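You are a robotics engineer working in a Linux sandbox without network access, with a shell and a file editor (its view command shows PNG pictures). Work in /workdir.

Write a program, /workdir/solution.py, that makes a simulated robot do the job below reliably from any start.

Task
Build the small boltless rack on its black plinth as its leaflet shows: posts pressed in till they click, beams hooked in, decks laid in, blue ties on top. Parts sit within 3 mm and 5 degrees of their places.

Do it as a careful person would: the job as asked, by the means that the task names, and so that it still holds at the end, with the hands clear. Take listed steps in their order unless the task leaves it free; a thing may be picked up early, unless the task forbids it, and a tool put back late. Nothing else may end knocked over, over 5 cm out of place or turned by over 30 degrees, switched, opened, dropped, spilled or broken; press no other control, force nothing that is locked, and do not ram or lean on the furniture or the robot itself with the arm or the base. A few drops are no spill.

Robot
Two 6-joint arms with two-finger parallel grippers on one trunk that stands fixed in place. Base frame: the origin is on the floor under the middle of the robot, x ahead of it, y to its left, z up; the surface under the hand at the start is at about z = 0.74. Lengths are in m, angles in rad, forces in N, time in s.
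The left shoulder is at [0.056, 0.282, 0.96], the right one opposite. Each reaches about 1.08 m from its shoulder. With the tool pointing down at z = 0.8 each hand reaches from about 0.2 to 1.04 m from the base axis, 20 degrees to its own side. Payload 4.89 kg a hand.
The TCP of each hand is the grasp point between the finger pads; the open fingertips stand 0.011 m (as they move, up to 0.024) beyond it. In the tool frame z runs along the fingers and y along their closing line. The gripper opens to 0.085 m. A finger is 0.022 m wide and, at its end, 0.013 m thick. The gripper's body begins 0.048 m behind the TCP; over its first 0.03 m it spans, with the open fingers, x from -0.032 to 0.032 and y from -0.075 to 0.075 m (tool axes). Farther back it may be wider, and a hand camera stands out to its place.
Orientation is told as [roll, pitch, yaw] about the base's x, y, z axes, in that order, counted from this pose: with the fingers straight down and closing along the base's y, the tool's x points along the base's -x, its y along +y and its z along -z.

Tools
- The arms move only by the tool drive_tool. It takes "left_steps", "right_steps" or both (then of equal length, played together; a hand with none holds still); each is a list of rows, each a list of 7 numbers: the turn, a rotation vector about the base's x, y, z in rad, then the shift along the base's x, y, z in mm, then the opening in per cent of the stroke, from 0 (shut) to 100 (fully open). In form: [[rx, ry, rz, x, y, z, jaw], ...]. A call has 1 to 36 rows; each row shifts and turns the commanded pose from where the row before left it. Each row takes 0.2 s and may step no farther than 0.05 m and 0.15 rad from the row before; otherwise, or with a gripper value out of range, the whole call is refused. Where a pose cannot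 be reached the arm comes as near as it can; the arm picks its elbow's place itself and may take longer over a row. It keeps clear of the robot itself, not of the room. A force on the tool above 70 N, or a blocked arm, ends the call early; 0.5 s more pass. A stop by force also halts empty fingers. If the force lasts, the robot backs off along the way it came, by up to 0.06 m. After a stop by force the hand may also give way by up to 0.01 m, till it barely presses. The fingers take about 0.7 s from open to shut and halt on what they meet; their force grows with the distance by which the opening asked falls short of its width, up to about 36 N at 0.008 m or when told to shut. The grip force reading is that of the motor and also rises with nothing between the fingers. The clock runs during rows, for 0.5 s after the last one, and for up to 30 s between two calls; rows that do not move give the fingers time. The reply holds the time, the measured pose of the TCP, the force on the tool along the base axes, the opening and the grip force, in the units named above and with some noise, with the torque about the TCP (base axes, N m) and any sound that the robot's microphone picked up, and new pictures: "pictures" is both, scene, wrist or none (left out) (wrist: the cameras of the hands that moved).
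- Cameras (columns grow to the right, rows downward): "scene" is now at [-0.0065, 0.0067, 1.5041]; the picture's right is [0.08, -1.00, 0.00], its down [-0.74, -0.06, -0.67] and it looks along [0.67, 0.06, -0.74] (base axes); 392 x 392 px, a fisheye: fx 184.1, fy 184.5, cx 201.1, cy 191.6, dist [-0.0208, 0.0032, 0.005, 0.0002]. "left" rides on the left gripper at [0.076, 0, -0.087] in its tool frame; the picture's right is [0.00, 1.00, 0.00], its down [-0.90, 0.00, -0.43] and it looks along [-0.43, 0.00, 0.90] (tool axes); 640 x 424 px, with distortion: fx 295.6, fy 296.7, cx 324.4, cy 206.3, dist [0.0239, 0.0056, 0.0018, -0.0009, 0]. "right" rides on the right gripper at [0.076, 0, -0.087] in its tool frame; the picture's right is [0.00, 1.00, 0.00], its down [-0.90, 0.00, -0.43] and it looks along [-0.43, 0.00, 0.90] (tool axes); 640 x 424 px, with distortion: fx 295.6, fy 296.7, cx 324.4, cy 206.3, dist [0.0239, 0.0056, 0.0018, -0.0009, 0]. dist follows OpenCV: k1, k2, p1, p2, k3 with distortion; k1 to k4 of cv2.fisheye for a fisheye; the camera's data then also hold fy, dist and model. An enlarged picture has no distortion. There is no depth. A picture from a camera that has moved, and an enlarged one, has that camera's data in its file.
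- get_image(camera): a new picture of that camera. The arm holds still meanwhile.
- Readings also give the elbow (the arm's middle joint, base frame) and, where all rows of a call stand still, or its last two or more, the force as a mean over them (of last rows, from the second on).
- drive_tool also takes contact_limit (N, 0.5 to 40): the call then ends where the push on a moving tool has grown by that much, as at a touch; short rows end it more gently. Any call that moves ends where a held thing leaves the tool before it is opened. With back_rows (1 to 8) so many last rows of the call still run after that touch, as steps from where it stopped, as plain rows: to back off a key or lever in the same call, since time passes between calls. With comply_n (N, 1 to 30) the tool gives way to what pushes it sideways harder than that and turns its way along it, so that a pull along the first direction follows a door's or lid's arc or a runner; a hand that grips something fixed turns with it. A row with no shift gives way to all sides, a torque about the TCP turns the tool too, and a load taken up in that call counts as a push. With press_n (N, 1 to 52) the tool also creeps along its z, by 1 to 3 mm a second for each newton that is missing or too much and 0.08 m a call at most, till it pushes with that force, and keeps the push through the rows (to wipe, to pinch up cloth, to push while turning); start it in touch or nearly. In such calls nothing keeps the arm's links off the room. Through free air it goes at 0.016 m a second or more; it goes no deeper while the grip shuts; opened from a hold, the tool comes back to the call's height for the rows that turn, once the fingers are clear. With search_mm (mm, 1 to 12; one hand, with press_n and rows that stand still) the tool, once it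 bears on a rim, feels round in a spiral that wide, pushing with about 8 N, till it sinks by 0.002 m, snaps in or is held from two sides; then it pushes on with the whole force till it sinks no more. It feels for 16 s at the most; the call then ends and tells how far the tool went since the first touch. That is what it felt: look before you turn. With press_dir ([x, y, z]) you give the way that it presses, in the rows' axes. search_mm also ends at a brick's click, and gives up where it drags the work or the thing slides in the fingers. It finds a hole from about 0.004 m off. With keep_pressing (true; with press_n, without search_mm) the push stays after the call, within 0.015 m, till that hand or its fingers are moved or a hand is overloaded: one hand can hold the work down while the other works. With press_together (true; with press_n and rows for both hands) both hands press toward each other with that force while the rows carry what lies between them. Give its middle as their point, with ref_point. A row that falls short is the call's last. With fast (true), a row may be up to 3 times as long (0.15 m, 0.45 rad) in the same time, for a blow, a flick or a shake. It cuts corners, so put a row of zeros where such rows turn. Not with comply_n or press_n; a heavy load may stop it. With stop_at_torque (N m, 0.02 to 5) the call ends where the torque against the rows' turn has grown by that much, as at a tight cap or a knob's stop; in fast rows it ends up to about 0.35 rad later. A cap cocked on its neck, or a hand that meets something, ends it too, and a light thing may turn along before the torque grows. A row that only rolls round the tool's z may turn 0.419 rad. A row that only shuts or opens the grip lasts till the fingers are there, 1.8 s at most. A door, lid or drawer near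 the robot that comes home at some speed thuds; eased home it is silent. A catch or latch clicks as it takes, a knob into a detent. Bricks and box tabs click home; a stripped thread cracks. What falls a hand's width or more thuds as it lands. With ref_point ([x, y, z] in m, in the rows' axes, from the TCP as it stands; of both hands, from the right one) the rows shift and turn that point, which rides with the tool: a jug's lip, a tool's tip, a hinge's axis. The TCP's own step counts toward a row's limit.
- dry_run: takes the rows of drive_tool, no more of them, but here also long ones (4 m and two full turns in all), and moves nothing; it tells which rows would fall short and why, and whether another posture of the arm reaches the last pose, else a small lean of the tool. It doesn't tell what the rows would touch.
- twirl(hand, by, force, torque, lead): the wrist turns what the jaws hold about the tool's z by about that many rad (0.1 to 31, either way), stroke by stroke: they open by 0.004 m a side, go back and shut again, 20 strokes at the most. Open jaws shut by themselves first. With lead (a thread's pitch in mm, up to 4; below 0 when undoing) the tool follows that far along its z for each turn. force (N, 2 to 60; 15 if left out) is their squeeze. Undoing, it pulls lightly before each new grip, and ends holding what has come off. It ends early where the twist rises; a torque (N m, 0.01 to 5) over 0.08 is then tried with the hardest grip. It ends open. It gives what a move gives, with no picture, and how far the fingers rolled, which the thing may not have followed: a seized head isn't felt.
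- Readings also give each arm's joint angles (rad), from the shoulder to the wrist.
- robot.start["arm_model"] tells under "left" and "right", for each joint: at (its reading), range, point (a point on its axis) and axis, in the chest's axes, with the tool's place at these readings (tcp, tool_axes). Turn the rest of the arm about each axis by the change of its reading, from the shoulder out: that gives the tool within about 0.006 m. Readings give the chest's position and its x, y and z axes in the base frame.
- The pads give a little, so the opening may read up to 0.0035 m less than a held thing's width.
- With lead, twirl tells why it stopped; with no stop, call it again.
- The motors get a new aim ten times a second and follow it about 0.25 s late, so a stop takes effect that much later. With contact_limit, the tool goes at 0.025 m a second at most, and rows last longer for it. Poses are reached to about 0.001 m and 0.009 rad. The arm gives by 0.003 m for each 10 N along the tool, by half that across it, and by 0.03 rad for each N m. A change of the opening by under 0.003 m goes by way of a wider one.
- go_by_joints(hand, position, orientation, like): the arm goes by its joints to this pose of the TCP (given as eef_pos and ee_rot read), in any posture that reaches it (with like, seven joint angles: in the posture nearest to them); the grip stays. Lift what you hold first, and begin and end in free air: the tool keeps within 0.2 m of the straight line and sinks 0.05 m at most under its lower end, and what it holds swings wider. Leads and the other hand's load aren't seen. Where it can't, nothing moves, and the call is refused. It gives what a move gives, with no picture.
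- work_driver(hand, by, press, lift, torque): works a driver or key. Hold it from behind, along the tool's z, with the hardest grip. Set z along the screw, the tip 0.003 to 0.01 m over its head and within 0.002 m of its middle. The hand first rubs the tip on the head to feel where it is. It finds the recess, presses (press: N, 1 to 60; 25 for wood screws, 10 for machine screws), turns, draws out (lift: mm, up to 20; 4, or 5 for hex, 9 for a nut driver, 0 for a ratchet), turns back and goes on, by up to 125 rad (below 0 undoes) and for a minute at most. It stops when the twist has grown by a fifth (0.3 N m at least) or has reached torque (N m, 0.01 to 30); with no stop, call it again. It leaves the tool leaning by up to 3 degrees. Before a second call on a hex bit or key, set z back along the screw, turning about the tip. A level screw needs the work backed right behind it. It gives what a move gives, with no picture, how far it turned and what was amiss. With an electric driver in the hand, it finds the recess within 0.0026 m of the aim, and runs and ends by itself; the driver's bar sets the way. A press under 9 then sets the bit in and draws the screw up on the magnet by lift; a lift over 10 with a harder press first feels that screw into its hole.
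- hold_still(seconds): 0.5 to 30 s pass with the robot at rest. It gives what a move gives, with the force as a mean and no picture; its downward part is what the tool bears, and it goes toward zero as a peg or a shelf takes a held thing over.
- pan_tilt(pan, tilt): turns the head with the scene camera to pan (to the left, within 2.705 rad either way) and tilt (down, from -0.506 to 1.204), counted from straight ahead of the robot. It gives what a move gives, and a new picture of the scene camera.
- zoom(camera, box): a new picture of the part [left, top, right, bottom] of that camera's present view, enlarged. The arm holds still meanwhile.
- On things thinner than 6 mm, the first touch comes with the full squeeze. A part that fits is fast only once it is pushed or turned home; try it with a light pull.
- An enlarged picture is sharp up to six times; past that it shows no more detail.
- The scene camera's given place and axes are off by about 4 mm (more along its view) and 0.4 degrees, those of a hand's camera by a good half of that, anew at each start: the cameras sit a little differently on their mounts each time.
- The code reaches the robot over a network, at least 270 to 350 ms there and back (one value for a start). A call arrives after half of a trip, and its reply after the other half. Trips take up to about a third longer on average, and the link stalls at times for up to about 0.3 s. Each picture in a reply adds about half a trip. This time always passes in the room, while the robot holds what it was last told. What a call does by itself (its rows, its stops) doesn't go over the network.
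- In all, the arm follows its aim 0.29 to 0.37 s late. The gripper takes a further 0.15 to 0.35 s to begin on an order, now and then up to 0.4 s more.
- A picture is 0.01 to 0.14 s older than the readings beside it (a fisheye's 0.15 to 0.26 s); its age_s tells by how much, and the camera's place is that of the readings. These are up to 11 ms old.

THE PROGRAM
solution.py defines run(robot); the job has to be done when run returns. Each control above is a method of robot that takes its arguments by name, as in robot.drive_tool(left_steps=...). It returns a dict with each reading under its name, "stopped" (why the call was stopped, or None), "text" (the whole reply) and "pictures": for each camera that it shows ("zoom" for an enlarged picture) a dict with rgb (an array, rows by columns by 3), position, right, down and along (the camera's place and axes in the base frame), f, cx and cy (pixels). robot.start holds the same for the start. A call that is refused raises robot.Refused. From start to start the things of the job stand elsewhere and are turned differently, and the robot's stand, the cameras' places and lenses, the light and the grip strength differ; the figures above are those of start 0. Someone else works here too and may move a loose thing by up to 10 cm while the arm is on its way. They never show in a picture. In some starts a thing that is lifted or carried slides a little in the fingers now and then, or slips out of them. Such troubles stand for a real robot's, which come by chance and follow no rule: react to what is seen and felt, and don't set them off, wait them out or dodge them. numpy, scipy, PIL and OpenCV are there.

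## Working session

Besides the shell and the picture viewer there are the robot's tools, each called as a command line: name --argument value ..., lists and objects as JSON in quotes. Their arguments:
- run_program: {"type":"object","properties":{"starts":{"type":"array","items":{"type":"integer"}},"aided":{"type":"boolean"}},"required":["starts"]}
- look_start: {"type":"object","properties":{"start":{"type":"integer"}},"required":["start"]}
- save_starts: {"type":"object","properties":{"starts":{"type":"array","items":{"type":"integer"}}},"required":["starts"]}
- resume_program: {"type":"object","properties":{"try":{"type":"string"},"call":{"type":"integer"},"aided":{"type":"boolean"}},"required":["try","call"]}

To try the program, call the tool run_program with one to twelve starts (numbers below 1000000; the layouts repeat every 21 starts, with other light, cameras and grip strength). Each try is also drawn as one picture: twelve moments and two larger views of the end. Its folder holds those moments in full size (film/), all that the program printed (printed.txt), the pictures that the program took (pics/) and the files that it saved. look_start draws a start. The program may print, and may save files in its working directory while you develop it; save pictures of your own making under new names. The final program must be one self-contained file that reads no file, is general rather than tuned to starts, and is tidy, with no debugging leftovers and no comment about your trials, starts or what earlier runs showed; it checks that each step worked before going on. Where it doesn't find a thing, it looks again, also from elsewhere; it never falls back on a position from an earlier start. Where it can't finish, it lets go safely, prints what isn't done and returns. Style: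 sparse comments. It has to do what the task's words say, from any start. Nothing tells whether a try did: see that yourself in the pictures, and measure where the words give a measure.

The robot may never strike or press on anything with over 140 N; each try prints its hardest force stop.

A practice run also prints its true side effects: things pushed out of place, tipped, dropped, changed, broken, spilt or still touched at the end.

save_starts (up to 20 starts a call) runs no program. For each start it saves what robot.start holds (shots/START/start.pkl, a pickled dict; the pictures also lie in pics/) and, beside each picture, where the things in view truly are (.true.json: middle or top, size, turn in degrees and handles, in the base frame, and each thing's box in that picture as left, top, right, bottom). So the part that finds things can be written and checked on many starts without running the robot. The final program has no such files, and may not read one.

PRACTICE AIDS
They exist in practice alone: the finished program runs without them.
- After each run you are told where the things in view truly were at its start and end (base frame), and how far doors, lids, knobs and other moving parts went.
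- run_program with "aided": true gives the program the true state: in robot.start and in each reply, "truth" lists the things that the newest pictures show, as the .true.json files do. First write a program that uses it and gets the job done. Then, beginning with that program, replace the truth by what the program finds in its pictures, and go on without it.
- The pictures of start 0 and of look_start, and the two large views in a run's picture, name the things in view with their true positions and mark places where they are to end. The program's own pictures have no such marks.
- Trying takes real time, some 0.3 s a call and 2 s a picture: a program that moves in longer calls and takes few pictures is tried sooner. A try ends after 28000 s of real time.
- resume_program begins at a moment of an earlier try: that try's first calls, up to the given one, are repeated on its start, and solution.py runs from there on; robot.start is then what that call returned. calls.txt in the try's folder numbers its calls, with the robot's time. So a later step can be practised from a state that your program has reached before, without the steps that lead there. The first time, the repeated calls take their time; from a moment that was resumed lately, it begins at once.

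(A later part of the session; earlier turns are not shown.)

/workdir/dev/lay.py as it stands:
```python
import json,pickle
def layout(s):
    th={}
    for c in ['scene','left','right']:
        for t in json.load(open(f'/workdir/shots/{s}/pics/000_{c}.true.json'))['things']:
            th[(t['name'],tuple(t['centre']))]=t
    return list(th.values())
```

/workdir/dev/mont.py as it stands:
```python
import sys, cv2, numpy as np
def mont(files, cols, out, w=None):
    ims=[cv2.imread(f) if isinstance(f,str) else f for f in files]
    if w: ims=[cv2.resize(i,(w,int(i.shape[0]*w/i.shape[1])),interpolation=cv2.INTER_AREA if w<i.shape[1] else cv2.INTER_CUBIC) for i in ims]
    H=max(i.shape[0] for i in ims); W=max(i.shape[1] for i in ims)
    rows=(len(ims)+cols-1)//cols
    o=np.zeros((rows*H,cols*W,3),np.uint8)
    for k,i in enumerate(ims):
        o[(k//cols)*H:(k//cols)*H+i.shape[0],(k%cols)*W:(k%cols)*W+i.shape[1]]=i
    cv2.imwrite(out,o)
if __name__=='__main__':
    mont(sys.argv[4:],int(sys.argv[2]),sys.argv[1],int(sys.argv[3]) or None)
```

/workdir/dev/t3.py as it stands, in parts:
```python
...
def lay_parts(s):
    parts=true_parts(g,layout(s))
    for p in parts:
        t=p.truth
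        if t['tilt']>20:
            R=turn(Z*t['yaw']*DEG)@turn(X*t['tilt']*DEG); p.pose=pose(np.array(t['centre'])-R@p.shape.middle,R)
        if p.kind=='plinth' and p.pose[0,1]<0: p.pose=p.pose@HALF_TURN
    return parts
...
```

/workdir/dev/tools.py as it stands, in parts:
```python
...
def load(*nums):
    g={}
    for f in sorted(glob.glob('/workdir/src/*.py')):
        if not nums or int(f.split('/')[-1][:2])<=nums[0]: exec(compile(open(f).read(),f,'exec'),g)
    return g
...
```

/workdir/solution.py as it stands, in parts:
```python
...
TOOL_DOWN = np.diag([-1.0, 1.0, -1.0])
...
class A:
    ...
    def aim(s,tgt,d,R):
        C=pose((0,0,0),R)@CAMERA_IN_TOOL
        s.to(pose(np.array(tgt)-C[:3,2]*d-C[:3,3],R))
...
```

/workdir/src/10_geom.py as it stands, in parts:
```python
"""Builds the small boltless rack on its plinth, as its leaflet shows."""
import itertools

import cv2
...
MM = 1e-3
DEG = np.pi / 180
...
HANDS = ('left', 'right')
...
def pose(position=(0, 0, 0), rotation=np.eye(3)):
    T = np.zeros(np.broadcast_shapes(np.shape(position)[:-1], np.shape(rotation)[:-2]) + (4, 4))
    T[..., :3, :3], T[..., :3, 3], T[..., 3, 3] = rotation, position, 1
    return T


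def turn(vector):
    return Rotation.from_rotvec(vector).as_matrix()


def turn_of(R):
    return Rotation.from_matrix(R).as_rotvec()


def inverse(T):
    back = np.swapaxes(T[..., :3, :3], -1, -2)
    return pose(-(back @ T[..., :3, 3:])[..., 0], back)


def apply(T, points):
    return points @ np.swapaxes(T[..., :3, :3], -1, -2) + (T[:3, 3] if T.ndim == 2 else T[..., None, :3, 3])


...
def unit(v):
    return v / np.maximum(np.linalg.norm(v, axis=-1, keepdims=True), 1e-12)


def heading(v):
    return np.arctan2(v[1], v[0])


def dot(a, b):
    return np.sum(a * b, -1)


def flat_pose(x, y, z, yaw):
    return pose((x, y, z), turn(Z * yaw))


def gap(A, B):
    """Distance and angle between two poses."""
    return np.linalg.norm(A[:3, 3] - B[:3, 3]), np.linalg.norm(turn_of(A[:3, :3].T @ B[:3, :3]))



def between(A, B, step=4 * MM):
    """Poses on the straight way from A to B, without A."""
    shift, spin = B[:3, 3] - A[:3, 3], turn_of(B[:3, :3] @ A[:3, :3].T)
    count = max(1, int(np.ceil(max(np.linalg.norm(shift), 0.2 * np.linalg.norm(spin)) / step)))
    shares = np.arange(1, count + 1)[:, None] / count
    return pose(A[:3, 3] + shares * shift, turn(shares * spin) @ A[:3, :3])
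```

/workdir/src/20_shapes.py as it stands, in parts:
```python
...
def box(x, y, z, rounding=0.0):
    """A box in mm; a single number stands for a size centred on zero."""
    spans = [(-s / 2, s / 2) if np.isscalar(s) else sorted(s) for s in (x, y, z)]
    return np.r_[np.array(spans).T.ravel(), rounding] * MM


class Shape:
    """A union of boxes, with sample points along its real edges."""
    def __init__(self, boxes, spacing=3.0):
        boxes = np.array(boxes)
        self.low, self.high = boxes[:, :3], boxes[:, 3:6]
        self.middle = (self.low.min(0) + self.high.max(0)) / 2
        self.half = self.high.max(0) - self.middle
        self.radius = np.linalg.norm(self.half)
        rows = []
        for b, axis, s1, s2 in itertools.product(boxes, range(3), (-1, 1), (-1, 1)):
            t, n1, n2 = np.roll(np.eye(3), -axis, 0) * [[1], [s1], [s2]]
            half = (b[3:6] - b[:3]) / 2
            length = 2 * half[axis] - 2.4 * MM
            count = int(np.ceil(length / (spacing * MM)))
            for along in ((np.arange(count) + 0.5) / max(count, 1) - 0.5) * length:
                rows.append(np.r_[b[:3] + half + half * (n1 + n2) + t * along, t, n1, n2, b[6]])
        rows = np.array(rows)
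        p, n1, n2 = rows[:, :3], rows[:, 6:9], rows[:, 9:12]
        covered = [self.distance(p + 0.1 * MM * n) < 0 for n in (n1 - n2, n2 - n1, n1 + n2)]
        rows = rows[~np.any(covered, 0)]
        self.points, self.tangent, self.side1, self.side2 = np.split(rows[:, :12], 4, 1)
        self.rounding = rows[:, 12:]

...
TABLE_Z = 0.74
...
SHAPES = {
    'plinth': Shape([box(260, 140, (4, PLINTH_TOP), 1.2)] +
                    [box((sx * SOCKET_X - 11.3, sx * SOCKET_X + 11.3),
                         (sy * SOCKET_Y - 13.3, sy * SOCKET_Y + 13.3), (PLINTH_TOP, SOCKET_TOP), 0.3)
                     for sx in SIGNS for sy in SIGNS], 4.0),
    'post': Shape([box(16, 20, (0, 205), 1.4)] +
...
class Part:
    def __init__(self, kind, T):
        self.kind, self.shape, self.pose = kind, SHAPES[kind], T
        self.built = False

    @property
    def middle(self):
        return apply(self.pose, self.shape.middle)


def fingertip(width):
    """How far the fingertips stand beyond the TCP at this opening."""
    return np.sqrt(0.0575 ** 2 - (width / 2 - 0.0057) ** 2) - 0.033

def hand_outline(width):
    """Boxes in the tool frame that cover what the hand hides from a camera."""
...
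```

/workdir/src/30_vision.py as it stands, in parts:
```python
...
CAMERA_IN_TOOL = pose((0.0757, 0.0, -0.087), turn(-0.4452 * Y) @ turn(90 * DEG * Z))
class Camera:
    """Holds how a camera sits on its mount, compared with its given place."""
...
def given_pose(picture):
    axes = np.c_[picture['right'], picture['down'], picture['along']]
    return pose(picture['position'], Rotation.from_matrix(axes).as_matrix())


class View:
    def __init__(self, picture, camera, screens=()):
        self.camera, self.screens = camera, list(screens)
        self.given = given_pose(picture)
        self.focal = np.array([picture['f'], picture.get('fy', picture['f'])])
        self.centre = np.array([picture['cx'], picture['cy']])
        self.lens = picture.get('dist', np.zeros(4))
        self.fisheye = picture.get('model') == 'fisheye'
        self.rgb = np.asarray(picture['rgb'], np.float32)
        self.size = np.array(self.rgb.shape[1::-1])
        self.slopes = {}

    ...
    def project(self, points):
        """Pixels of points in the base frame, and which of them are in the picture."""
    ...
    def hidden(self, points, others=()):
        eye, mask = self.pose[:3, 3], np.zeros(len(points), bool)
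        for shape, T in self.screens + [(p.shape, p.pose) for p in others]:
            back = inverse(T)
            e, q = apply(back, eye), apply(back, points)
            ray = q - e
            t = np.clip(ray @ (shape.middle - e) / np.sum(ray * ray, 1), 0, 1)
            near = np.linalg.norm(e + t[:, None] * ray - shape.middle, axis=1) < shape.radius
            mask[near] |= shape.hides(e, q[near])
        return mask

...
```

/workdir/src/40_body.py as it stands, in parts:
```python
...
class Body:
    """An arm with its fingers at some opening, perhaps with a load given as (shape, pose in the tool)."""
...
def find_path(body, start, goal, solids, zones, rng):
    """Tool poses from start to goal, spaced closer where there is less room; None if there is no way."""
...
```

```bash
cd /workdir && python3 - <<'E'
p='/workdir/src/30_vision.py'; s=open(p).read()
s=s.replace('''    def __init__(self, picture, camera, screens=()):
        self.camera, self.screens = camera, list(screens)
''','''    def __init__(self, picture, camera, screens=(), balls=np.zeros((0, 4))):
        self.camera, self.screens, self.balls = camera, list(screens), balls
''')
s=s.replace('''        eye, mask = self.pose[:3, 3], np.zeros(len(points), bool)
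''','''        eye = self.pose[:3, 3]
        centres, radii = self.balls[:, :3] - eye, self.balls[:, 3]
        along = unit(points - eye) @ centres.T
        mask = ((dot(centres, centres) - along ** 2 < radii ** 2) & (along > 0) &
                (along < np.linalg.norm(points - eye, axis=1)[:, None])).any(1)
''')
open(p,'w').write(s)
p='/workdir/src/20_shapes.py'; s=open(p).read()
s=s.replace('''        boxes = np.array(boxes)
''','''        self.boxes = boxes = np.array(boxes)
''')
s=s.replace('''        self.built = False
''','')
s=s.replace('''        return apply(self.pose, self.shape.middle)
''','''        return apply(self.pose, self.shape.middle)

    @property
    def solid(self):
        return self.shape, self.pose
''')
open(p,'w').write(s)
E
cat > src/60_robot.py <<'E'


# ---------------------------------------------------------------- the robot

STROKE = 0.085


class Trouble(Exception):
    """A step did not go as planned."""


class Arm:
    def __init__(self, rig, name):
        self.rig, self.name, self.side = rig, name, 1 if name == 'left' else -1
        self.camera = Camera(0.0025, 0.004)
        self.bias = np.zeros((2, 3))
        self.learn_bias(rig.reply['pictures'][name], 1)
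        self.aim, self.opening = self.tool, STROKE
        self.load = self.held = None

    def reading(self, what):
        return np.array(self.rig.reply[f'{self.name}_{what}'])

    @property
    def tool(self):
        R = Rotation.from_euler('xyz', self.reading('ee_rot')).as_matrix() @ TOOL_DOWN
        return pose(self.reading('eef_pos') + self.bias[0], turn(self.bias[1]) @ R)

    @property
    def width(self):
        return float(np.clip(self.reading('grip_width'), 0, STROKE))

    @property
    def force(self):
        known = f'{self.name}_mean force' in self.rig.reply
        return self.reading('mean force' if known else 'contact_force')

    @property
    def body(self):
        return Body(self.side, self.width, self.load and (self.load.shape, self.held))

    def learn_bias(self, picture, share):
        """Ties the readings to the frame in which the pictures are given."""
        seen, read = given_pose(picture) @ inverse(CAMERA_IN_TOOL), self.tool
        self.bias += share * np.array([seen[:3, 3] - read[:3, 3], turn_of(seen[:3, :3] @ read[:3, :3].T)])

    def send(self, steps, still=0, **options):
        """Plays rows of (turn, shift); gives the reason if they were cut short."""
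        rows = [[*map(float, s[:3]), *map(float, s[3:] / MM), 100 * self.opening / STROKE]
                for s in [*steps, *np.zeros((still, 6))]]
        self.rig.heard = ''
        for i in range(0, len(rows), 36):
            self.rig.call('drive_tool', **{f'{self.name}_steps': rows[i:i + 36]}, **options)
            if self.load:
                self.load.pose = self.tool @ self.held
            if self.rig.reply['stopped']:
                self.aim = self.tool
                return self.rig.reply['stopped']
        return None

    def follow(self, poses, **options):
        steps = [np.r_[turn_of(B[:3, :3] @ A[:3, :3].T), B[:3, 3] - A[:3, 3]] for A, B in zip([self.aim, *poses], poses)]
        self.aim = poses[-1]
        return self.send(steps, **options)

    def slide(self, goal, step=8 * MM, **options):
        return self.follow(between(self.aim, goal, step), **options)

    def trim(self, point, tolerance=0.5 * MM):
        """Takes out what the arm is off its aim, judged at a point given in the tool frame."""
        for _ in range(4):
            tool = self.tool
            spin = turn_of(self.aim[:3, :3] @ tool[:3, :3].T)
            shift = apply(self.aim, point) - apply(tool, point)
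            if np.linalg.norm(shift) > 0.012 or np.linalg.norm(spin) > 0.06:
                self.aim = tool
                raise Trouble(f'the {self.name} arm fell short of its aim')
            if np.linalg.norm(shift) < tolerance and np.linalg.norm(spin) < 8 * tolerance:
                return
            self.send([0.7 * np.r_[spin, self.aim[:3, 3] - tool[:3, 3]]], still=2)

    def set_jaws(self, opening):
        self.opening = float(np.clip(opening, 0, STROKE))
        self.send([], still=2)

    def look(self):
        self.send([], still=1, pictures='wrist')
        picture = self.rig.reply['pictures'][self.name]
        self.learn_bias(picture, 0.6)
        return self.rig.view(picture, self)


class Rig:
    """The robot with its newest readings."""

    def __init__(self, robot):
        self.robot, self.reply, self.heard = robot, robot.start, ''
        self.arms = [Arm(self, name) for name in HANDS]
        self.head = Camera(0.005, 0.007)
        self.scene = self.view(robot.start['pictures']['scene'])

    def call(self, tool, **arguments):
        try:
            reply = getattr(self.robot, tool)(**arguments)
        except self.robot.Refused as refusal:
            raise Trouble(f'{tool} was refused: {refusal}') from None
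        if 'left_eef_pos' in reply:
            self.reply = reply
        self.heard += ' '.join(line for line in reply['text'].split('\n') if 'heard' in line)
        return reply

    def other(self, arm):
        return self.arms[arm is self.arms[0]]

    def view(self, picture, owner=None):
        """Wraps a picture together with the parts of the robot that may block it."""
        screens = [(hand_outline(arm.width), arm.tool) for arm in self.arms]
        balls = [Body(arm.side, arm.width).balls(arm.tool) for arm in self.arms if arm is not owner]
        balls = np.concatenate([b[b[:, 3] > 0.015] for b in balls])
        return View(picture, owner.camera if owner else self.head, screens, balls)

    def turn_head(self, target):
        sight = target - self.scene.pose[:3, 3]
        reply = self.call('pan_tilt', pan=float(heading(sight)), tilt=float(np.arccos(np.hypot(*unit(sight)[:2]))))
        self.scene = self.view(reply['pictures']['scene'])
        return self.scene

    def zoom(self, points, owner=None):
        """An enlarged picture round the points, from the head or from a hand; None if they are out of its sight."""
        wide = copy.copy(self.scene if owner is None else owner.wide)
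        if owner:
            wide.given = owner.tool @ CAMERA_IN_TOOL
        uv, inside = wide.project(points)
        if inside.mean() < 0.5:
            return None
        low, high = uv[inside].min(0), uv[inside].max(0)
        half = wide.size / 2 * np.clip(np.max((high - low) / wide.size), 1 / 6, 0.8)
        centre = np.clip((low + high) / 2, half, wide.size - half)
        frame = [int(v) for v in np.r_[centre - half, centre + half]]
        return self.view(self.call('zoom', camera=owner.name if owner else 'scene', box=frame)['pictures']['zoom'], owner)
E
python3 - <<'E'
p='/workdir/src/60_robot.py'; s=open(p).read()
s=s.replace("        self.bias = np.zeros((2, 3))\n","        self.wide = View(rig.reply['pictures'][name], self.camera)\n        self.bias = np.zeros((2, 3))\n")
open(p,'w').write(s)
p='/workdir/src/10_geom.py'; s=open(p).read()
s=s.replace("import itertools\n","import copy\nimport itertools\n")
open(p,'w').write(s)
E
cat > src/75_moves.py <<'E'


# ---------------------------------------------------------------- moving about and looking

PARKED_EYE = np.array([0.50, 0.46, 1.17])
UNSEEN = Shape([box(1600, (-450, 400), (0, 235))], 1e3)


def corners(low, high):
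    return np.array(list(itertools.product(*zip(low, high))))


def camera_poses(eye, target, rolls):
    """Tool poses that put the camera at the eye, with the target well clear of the fingers in the picture."""
    along = unit(target - eye)
    right = unit(np.cross(Z, along * [1, 1, 0] + 1e-4 * X))
    C = pose(eye, np.c_[right, np.cross(along, right), along])
    return C @ pose(rotation=turn(np.outer(rolls, Z)) @ turn(-9 * DEG * X)) @ inverse(CAMERA_IN_TOOL)


class Worker:
    """Moves the arms among the things that are known."""

    def __init__(self, robot):
        self.rig = Rig(robot)
        self.rng = np.random.default_rng(0)
        self.rack, self.loose, self.unseen = None, [], True

    def solids(self, arm, without=None):
        other = self.rig.other(arm)
        parts = [p for p in [self.rack, *self.loose] if p and p is not without and p is not arm.load]
        return [p.solid for p in parts] + [other.body.balls(other.tool) + [0, 0, 0, 0.004]]

    @property
    def zones(self):
        if self.rack is None:
            return [(UNSEEN, flat_pose(0.9, 0, TABLE_Z, -90 * DEG))]
        return [(BACKDROP, self.rack.pose)] + [(UNSEEN, self.rack.pose)] * self.unseen

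    def travel(self, arm, goal):
        path = find_path(arm.body, arm.aim, goal, self.solids(arm), self.zones, self.rng)
        if path is None:
            raise Trouble(f'no free way for the {arm.name} arm')
        stop = arm.follow(path, still=1)
        if stop:
            raise Trouble(f'the {arm.name} arm was stopped: {stop}')

    def park(self, arm):
        """Draws the arm back to where it is out of the way and its camera watches the rack."""
        target = (self.rack.pose[:3, 3] if self.rack else np.array([0.85, 0, TABLE_Z])) + 0.1 * Z
        goal = camera_poses(PARKED_EYE * [1, arm.side, 1], target, [0])[0]
        if gap(arm.aim, goal)[0] > 0.02 or gap(arm.aim, goal)[1] > 0.1:
            self.travel(arm, goal)
        if arm.opening < STROKE and not arm.load:
            arm.set_jaws(STROKE)

    def look_from(self, arm, eye, target):
        """A picture of the target from the eye, or from as near to it as the arm gets."""
        home = PARKED_EYE * [1, arm.side, 1] + 0.05 * Z
        for share in np.arange(0, 1, 0.1):
            poses = camera_poses(eye + share * (home - eye), target, np.arange(-180, 180, 15) * DEG)
            room = arm.body.room(poses, self.solids(arm), self.zones)
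            poses = poses[(room > [0.04, 0.02, 0.015]).all(1)]
            if len(poses):
                self.travel(arm, poses[np.argmin(poses[:, 2, 2] + 0.12 * poses[:, 0, 0])])
                return arm.look()
        return arm.look()
E
cat > dev/mk.sh <<'E'
#!/bin/bash
# usage: mk.sh [dev files]  -> solution.py
cd /workdir; cat src/*.py "$@" > solution.py; python3 -m pyflakes solution.py 2>/dev/null; python3 -c "compile(open('solution.py').read(),'s','exec')"; wc -l solution.py
E
chmod +x dev/mk.sh
cat > dev/aid.py <<'E'

import pickle,time
np.set_printoptions(precision=2,suppress=True,linewidth=200)
def pp(T): return '%s %s'%(np.round(T[:3,3]*1000,1),np.round(Rotation.from_matrix(T[:3,:3]).as_euler('xyz',degrees=True),1))
def truth_parts(things):
    out=[]
    for t in things:
        k=t['name'].split()[-1]
        if k in SHAPES:
            R=turn(Z*t['yaw']*DEG)@turn(X*t['tilt']*DEG*(t['tilt']>20))
            p=Part(k,pose(np.array(t['centre'])-R@SHAPES[k].middle,R)); p.truth=t
            if k=='plinth' and p.pose[0,1]<0: p.pose=p.pose@HALF_TURN
            out.append(p)
    return out
def pack(v,rig):
    who='scene' if v.camera is rig.head else [a.name for a in rig.arms if a.camera is v.camera][0]
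    return dict(who=who,rgb=v.rgb.astype(np.uint8),given=v.given,focal=v.focal,centre=v.centre,lens=v.lens,fisheye=v.fisheye,balls=v.balls,hands=[(a.width,a.tool) for a in rig.arms],err=v.camera.error.copy())
E
cat > dev/e2.py <<'E'

SURVEY={'left':[((-0.26,-0.22,0.46),(-0.24,-0.04,0.04)),((-0.42,0.0,0.42),(-0.22,0.03,0.05)),((-0.06,-0.10,0.44),(-0.25,0.0,0.05))],
        'right':[((0.10,-0.24,0.46),(0.08,-0.08,0.0)),((0.33,-0.06,0.42),(0.10,-0.06,0.0))]}
def run(robot):
    w=Worker(robot); rig=w.rig; out=[]; truth={}
    def keep(v):
        if v is not None: out.append(pack(v,rig))
        for t in rig.reply.get('truth',[]): truth[t['name'],tuple(np.round(t['centre'],2))]=t
    keep(rig.scene)
    for a in rig.arms: keep(rig.view(robot.start['pictures'][a.name],a))
    for a in rig.arms: w.park(a)
    keep(rig.turn_head(np.array([0.82,0,0.78])))
    for a in rig.arms: keep(a.look())
    w.rack=[p for p in truth_parts(truth.values()) if p.kind=='plinth'][0]; P=w.rack.pose
    keep(rig.zoom(corners((0.6,-0.3,0.74),(1.0,0.2,0.74))))
    keep(rig.zoom(apply(P,corners((-0.42,-0.28,0),(-0.05,0.15,0.1)))))
    keep(rig.zoom(apply(P,corners((-0.1,-0.3,0),(0.34,0.1,0)))))
    for a in rig.arms:
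        for eye,tg in SURVEY[a.name]:
            keep(w.look_from(a,apply(P,np.array(eye)),apply(P,np.array(tg))))
            print(a.name,rig.reply['time_s'],np.round(apply(inverse(P),out[-1]['given'][:3,3]),2),(a.tool-a.aim)[:3,3]*1000,np.degrees(gap(a.tool,a.aim)[1]).round(2))
        w.park(a)
    pickle.dump((out,list(truth.values())),open('survey.pkl','wb'))
E
dev/mk.sh dev/aid.py dev/e2.py
```

```text
898 solution.py
```

run_program --starts '[21,24]' --aided true

```text
start 21: the program ran to its end; ended at 55 s after 20 calls; force stops 0; side effects: none; picture: runs/011_start21/film.png
truly, at the start (base frame, m): rack plinth middle [0.898, -0.072, 0.759], turned -93.0 degrees; rack beam middle [0.654, -0.085, 0.761], turned -90.0 degrees; rack beam middle [0.691, -0.085, 0.761], turned -90.0 degrees; rack deck middle [0.701, -0.324, 0.757], turned -84.0 degrees; rack beam middle [0.728, -0.085, 0.761], turned -90.0 degrees; rack beam middle [0.765, -0.085, 0.761], turned -90.0 degrees; rack deck middle [0.899, -0.308, 0.757], turned -4.0 degrees; end tie middle [0.674, 0.18, 0.75], turned -6.0 degrees; end tie middle [0.753, 0.123, 0.75], turned 13.0 degrees; rack post middle [1.021, 0.044, 0.842], turned -97.0 degrees; rack post middle [0.86, 0.163, 0.85], turned -116.0 degrees; rack post middle [1.043, 0.107, 0.842], turned -161.0 degrees; rack post middle [0.883, 0.22, 0.85], turned -25.0 degrees
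truly, at the end (base frame, m): rack plinth middle [0.898, -0.072, 0.759], turned -93.0 degrees; rack beam middle [0.654, -0.085, 0.761], turned -90.0 degrees; rack beam middle [0.691, -0.085, 0.761], turned -90.0 degrees; rack deck middle [0.701, -0.324, 0.757], turned -84.0 degrees; rack beam middle [0.728, -0.085, 0.761], turned -90.0 degrees; rack beam middle [0.765, -0.085, 0.761], turned -90.0 degrees; rack deck middle [0.899, -0.308, 0.757], turned -4.0 degrees; end tie middle [0.674, 0.18, 0.75], turned -6.0 degrees; end tie middle [0.753, 0.123, 0.75], turned 13.0 degrees; rack post middle [1.021, 0.044, 0.842], turned -97.0 degrees; rack post middle [0.86, 0.163, 0.85], turned -116.0 degrees; rack post middle [1.043, 0.107, 0.842], turned -161.0 degrees; rack post middle [0.883, 0.22, 0.85], turned -25.0 degrees
left 19.1 [-0.26 -0.22  0.46] [ 0.46  0.23 -0.31] 0.13
left 25.1 [-0.42  0.    0.42] [ 0.38  0.65 -0.06] 0.21
left 33.8 [-0.06 -0.1   0.44] [ 1.68  0.58 -0.01] 0.27
right 45.8 [ 0.1  -0.24  0.46] [0.51 0.37 0.34] 0.29
right 51.0 [ 0.33 -0.06  0.42] [-0.05  0.18 -0.19] 0.25

start 24: the program ran to its end; ended at 57 s after 20 calls; force stops 0; side effects: none; picture: runs/011_start24/film.png
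truly, at the start (base frame, m): rack plinth middle [0.764, 0.016, 0.759], turned -134.0 degrees; rack beam middle [0.586, 0.2, 0.753], turned 41.0 degrees; rack beam middle [0.641, 0.158, 0.761], turned -135.0 degrees; rack deck middle [0.467, -0.029, 0.757], turned 133.0 degrees; rack beam middle [0.667, 0.132, 0.761], turned -135.0 degrees; rack beam middle [0.693, 0.106, 0.761], turned -135.0 degrees; rack deck middle [0.607, -0.233, 0.757], turned -53.0 degrees; end tie middle [0.765, 0.306, 0.75], turned 89.0 degrees; end tie middle [0.834, 0.243, 0.75], turned 127.0 degrees; rack post middle [0.851, 0.372, 0.842], turned -153.0 degrees; rack post middle [1.103, 0.169, 0.843], turned 145.0 degrees; rack post middle [0.828, 0.095, 0.766], turned -60.0 degrees; rack post middle [0.906, -0.04, 0.842], turned 112.0 degrees; counter rack leaflet middle [0.863, -0.283, 0.873], turned -137.0 degrees
truly, at the end (base frame, m): rack plinth middle [0.764, 0.016, 0.759], turned -134.0 degrees; rack beam middle [0.586, 0.2, 0.753], turned 41.0 degrees; rack beam middle [0.641, 0.158, 0.761], turned -135.0 degrees; rack deck middle [0.467, -0.029, 0.757], turned 133.0 degrees; rack beam middle [0.667, 0.132, 0.761], turned -135.0 degrees; rack beam middle [0.693, 0.106, 0.761], turned -135.0 degrees; rack deck middle [0.607, -0.233, 0.757], turned -53.0 degrees; end tie middle [0.765, 0.306, 0.75], turned 89.0 degrees; end tie middle [0.834, 0.243, 0.75], turned 127.0 degrees; rack post middle [0.851, 0.372, 0.842], turned -153.0 degrees; rack post middle [1.103, 0.169, 0.843], turned 145.0 degrees; rack post middle [0.828, 0.095, 0.766], turned -60.0 degrees; rack post middle [0.906, -0.04, 0.842], turned 112.0 degrees
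left 19.4 [-0.26 -0.22  0.46] [ 0.23 -0.98  0.14] 0.18
left 27.7 [-0.39 -0.05  0.43] [-0.12  1.14 -0.89] 0.28
left 35.7 [-0.06 -0.1   0.44] [ 0.97  1.44 -2.33] 0.27
right 47.5 [ 0.1  -0.24  0.46] [-0.06 -0.27 -1.03] 0.24
right 52.6 [ 0.33 -0.06  0.42] [-0.26 -1.01 -1.97] 0.15
```

```bash
cd /workdir && cat >> dev/tools.py <<'E'
def unpack(g,items):
    cams={'scene':g['Camera'](0.005,0.007),'left':g['Camera'](0.0025,0.004),'right':g['Camera'](0.0025,0.004)}; out=[]
    for d in items:
        v=object.__new__(g['View']); v.camera=cams[d['who']]; v.who=d['who']
        v.screens=[(g['hand_outline'](w),T) for w,T in d['hands']]; v.balls=d['balls']
        v.given,v.focal,v.centre,v.lens,v.fisheye=d['given'],d['focal'],d['centre'],d['lens'],d['fisheye']
        v.rgb=d['rgb'].astype(np.float32); v.size=np.array(v.rgb.shape[1::-1]); v.slopes={}; v.colours=None
        v.camera.saved=d['err']; out.append(v)
    return out,cams
E
cat > dev/t4.py <<'E'
from tools import *
S,tr=pickle.load(open(sys.argv[1]+'/survey.pkl','rb'))
mont([cv2.resize(d['rgb'][:,:,::-1],(int(424*d['rgb'].shape[1]/d['rgb'].shape[0]),424)) for d in S[3:]],3,'/workdir/dev/m.png')
print([t for t in tr if t['name'].split()[-1] not in('post','beam','deck','tie')])
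E
python3 dev/t4.py runs/011_start21
```

```text
[{'name': 'rack plinth', 'centre': [0.898, -0.072, 0.759], 'size': [0.26, 0.14, 0.038], 'yaw': -93.0, 'tilt': 0, 'foot_top_z': [0.74, 0.778]}, {'name': 'white tray', 'centre': [0.73, 0.44, 0.76], 'size': [0.29, 0.185, 0.04], 'yaw': -90.0, 'tilt': 0, 'foot_top_z': [0.74, 0.78]}, {'name': 'blue tray', 'centre': [0.945, 0.48, 0.76], 'size': [0.21, 0.185, 0.04], 'yaw': -90.0, 'tilt': 0, 'foot_top_z': [0.74, 0.78]}, {'name': 'lip balm box', 'centre': [1.219, 0.275, 0.779], 'size': [0.052, 0.04, 0.078], 'yaw': -94.0, 'tilt': 0, 'foot_top_z': [0.74, 0.818]}, {'name': 'counter rack leaflet', 'centre': [1.141, -0.238, 0.873], 'size': [0.42, 0.193, 0.265], 'yaw': -91.0, 'tilt': 0, 'foot_top_z': [0.74, 1.005]}]
```

View /workdir/dev/m.png

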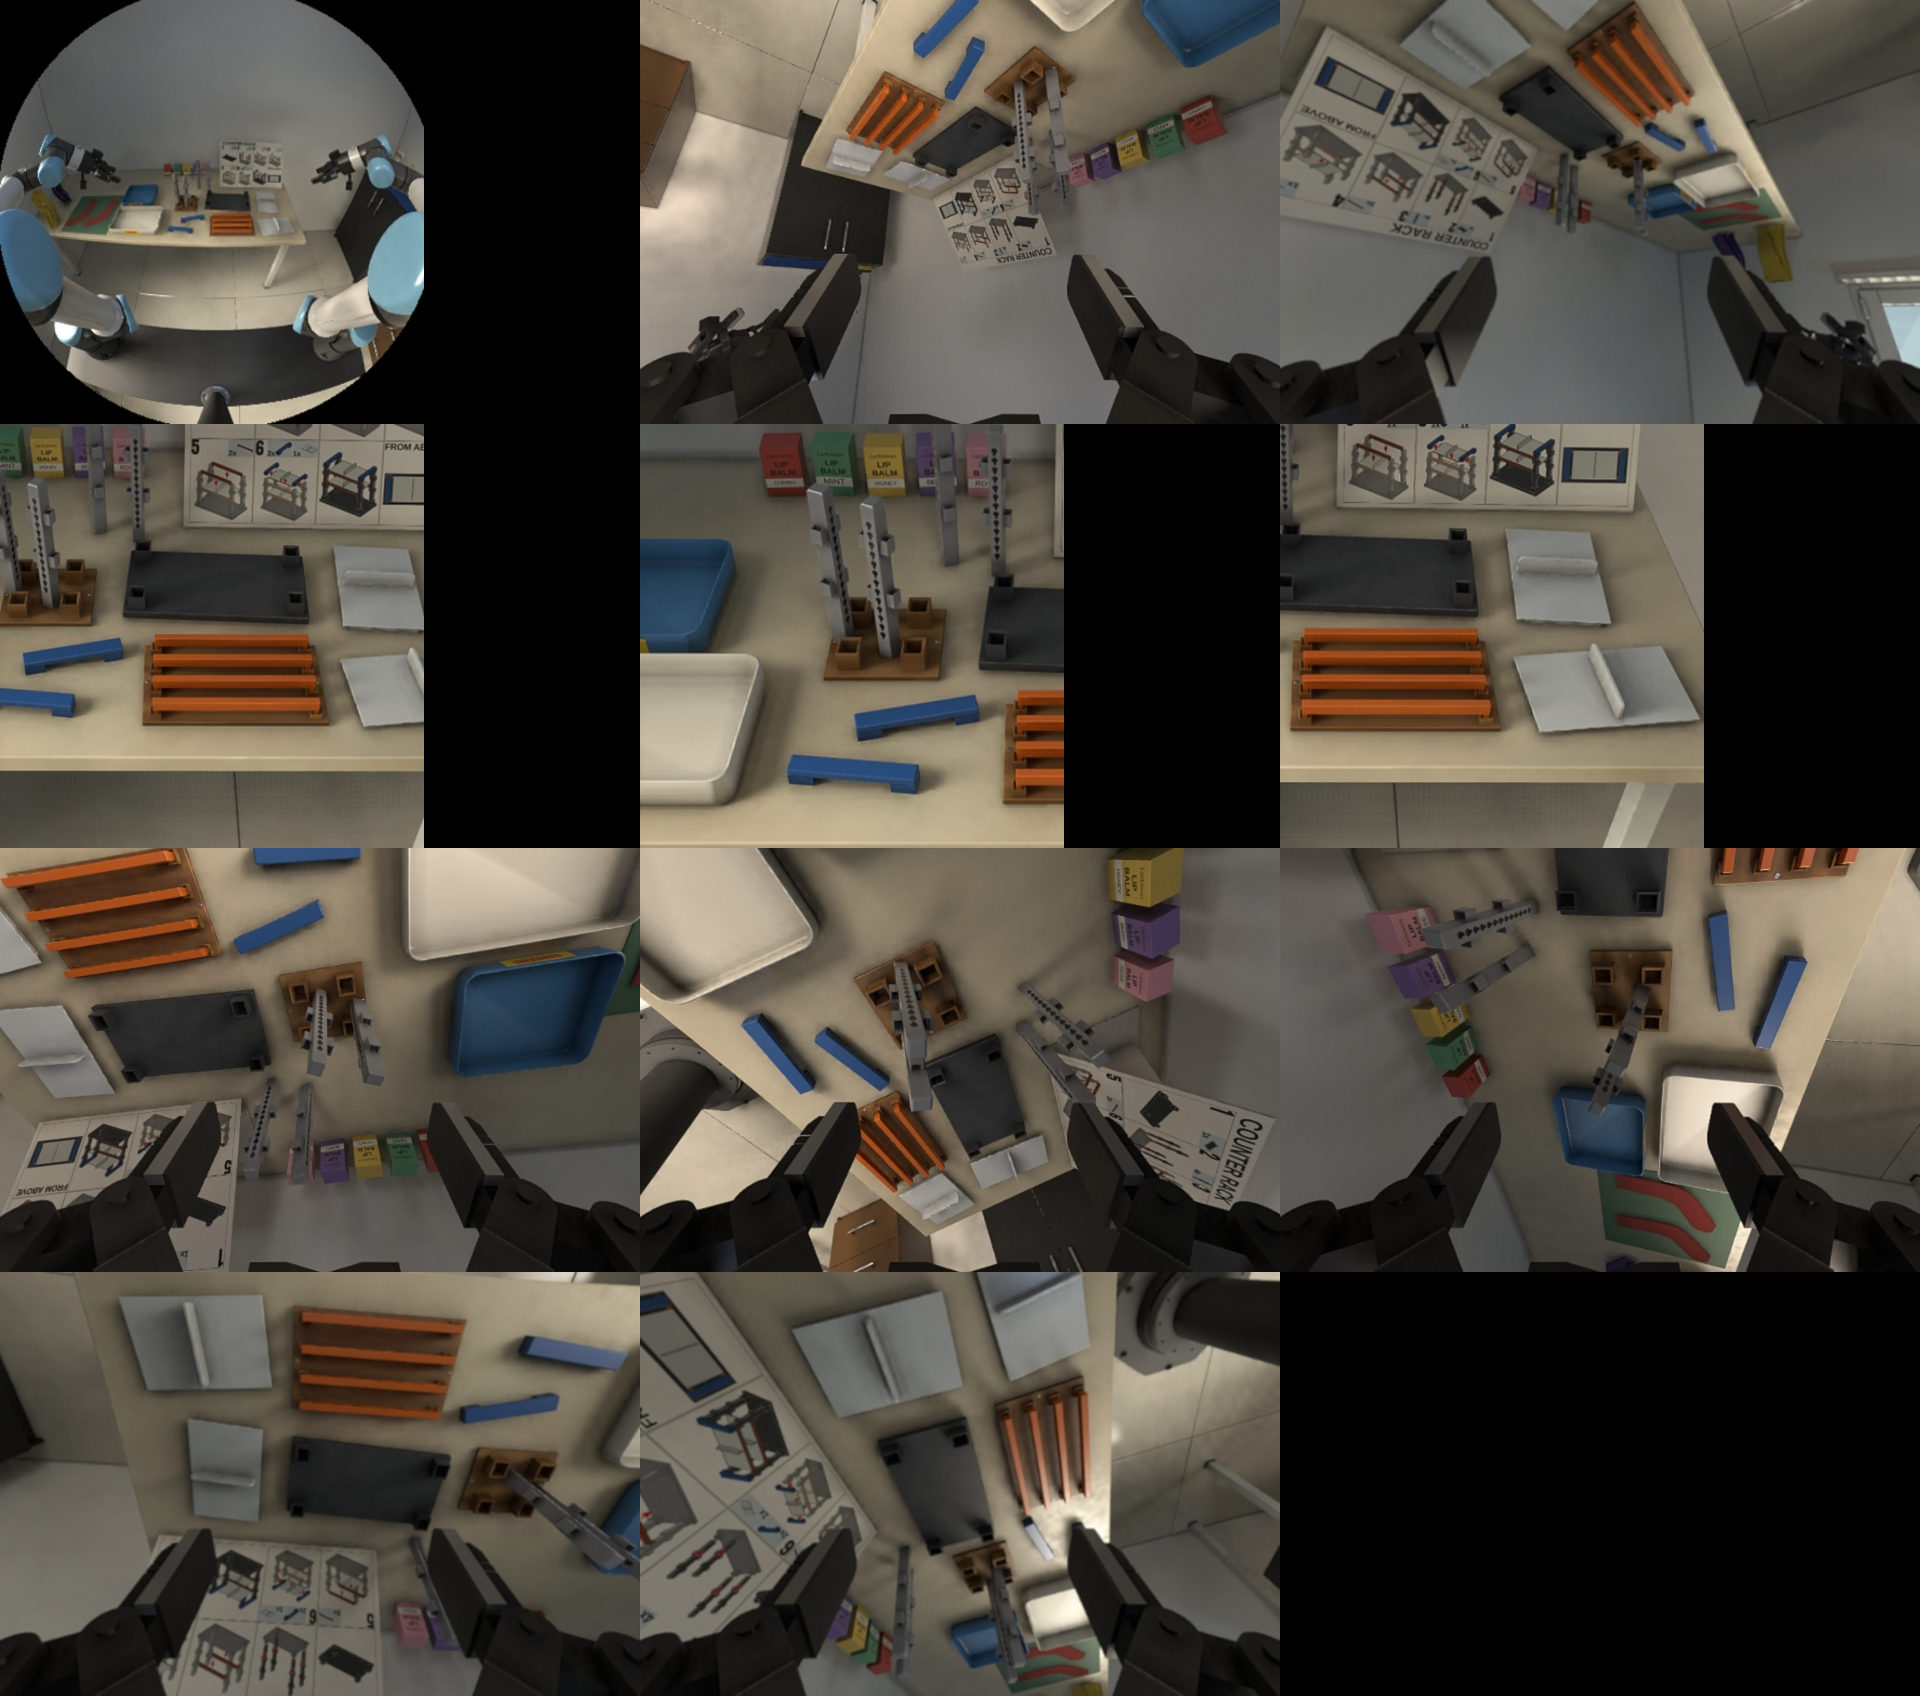

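```bash
cd /workdir && cat > dev/t5.py <<'E'
from t3 import *
ims=[]
for s in map(int,sys.argv[1:]):
    im=np.full((460,640,3),255,np.uint8); parts=lay_parts(s); P=[p for p in parts if p.kind=='plinth'][0].pose
    f=lambda q:(np.c_[380+q[:,0]*700,190-q[:,1]*700]*16).astype(np.int32)
    for t in layout(s):
        if t['name'].split()[-1] not in SHAPES:
            c=np.array([[-1,-1,0],[1,-1,0],[1,1,0],[-1,1,0]])*np.array(t['size'])/2
            cv2.polylines(im,[f(apply(inverse(P)@flat_pose(*t['centre'],t['yaw']*DEG),c))],True,(0,160,0),1,cv2.LINE_AA,4)
    for p in parts:
        for b in p.shape.boxes:
            c=apply(inverse(P)@p.pose,np.array(list(itertools.product(*zip(b[:3],b[3:6])))))
            cv2.polylines(im,[cv2.convexHull(f(c))],True,{'post':(90,90,90),'beam':(0,100,255),'tie':(255,0,0),'deck':(150,150,0),'plinth':(0,0,0)}[p.kind],1,cv2.LINE_AA,4)
    cv2.putText(im,str(s),(10,30),0,1,(0,0,0),2); ims.append(im)
mont(ims,3,'/workdir/dev/m.png')
E
cd dev; python3 t5.py 2 3 4 7 8 13 14 15 20
```

```text
load 1.3300328254699707 {'post': 798, 'beam': 844, 'deck': 290, 'tie': 526}
```

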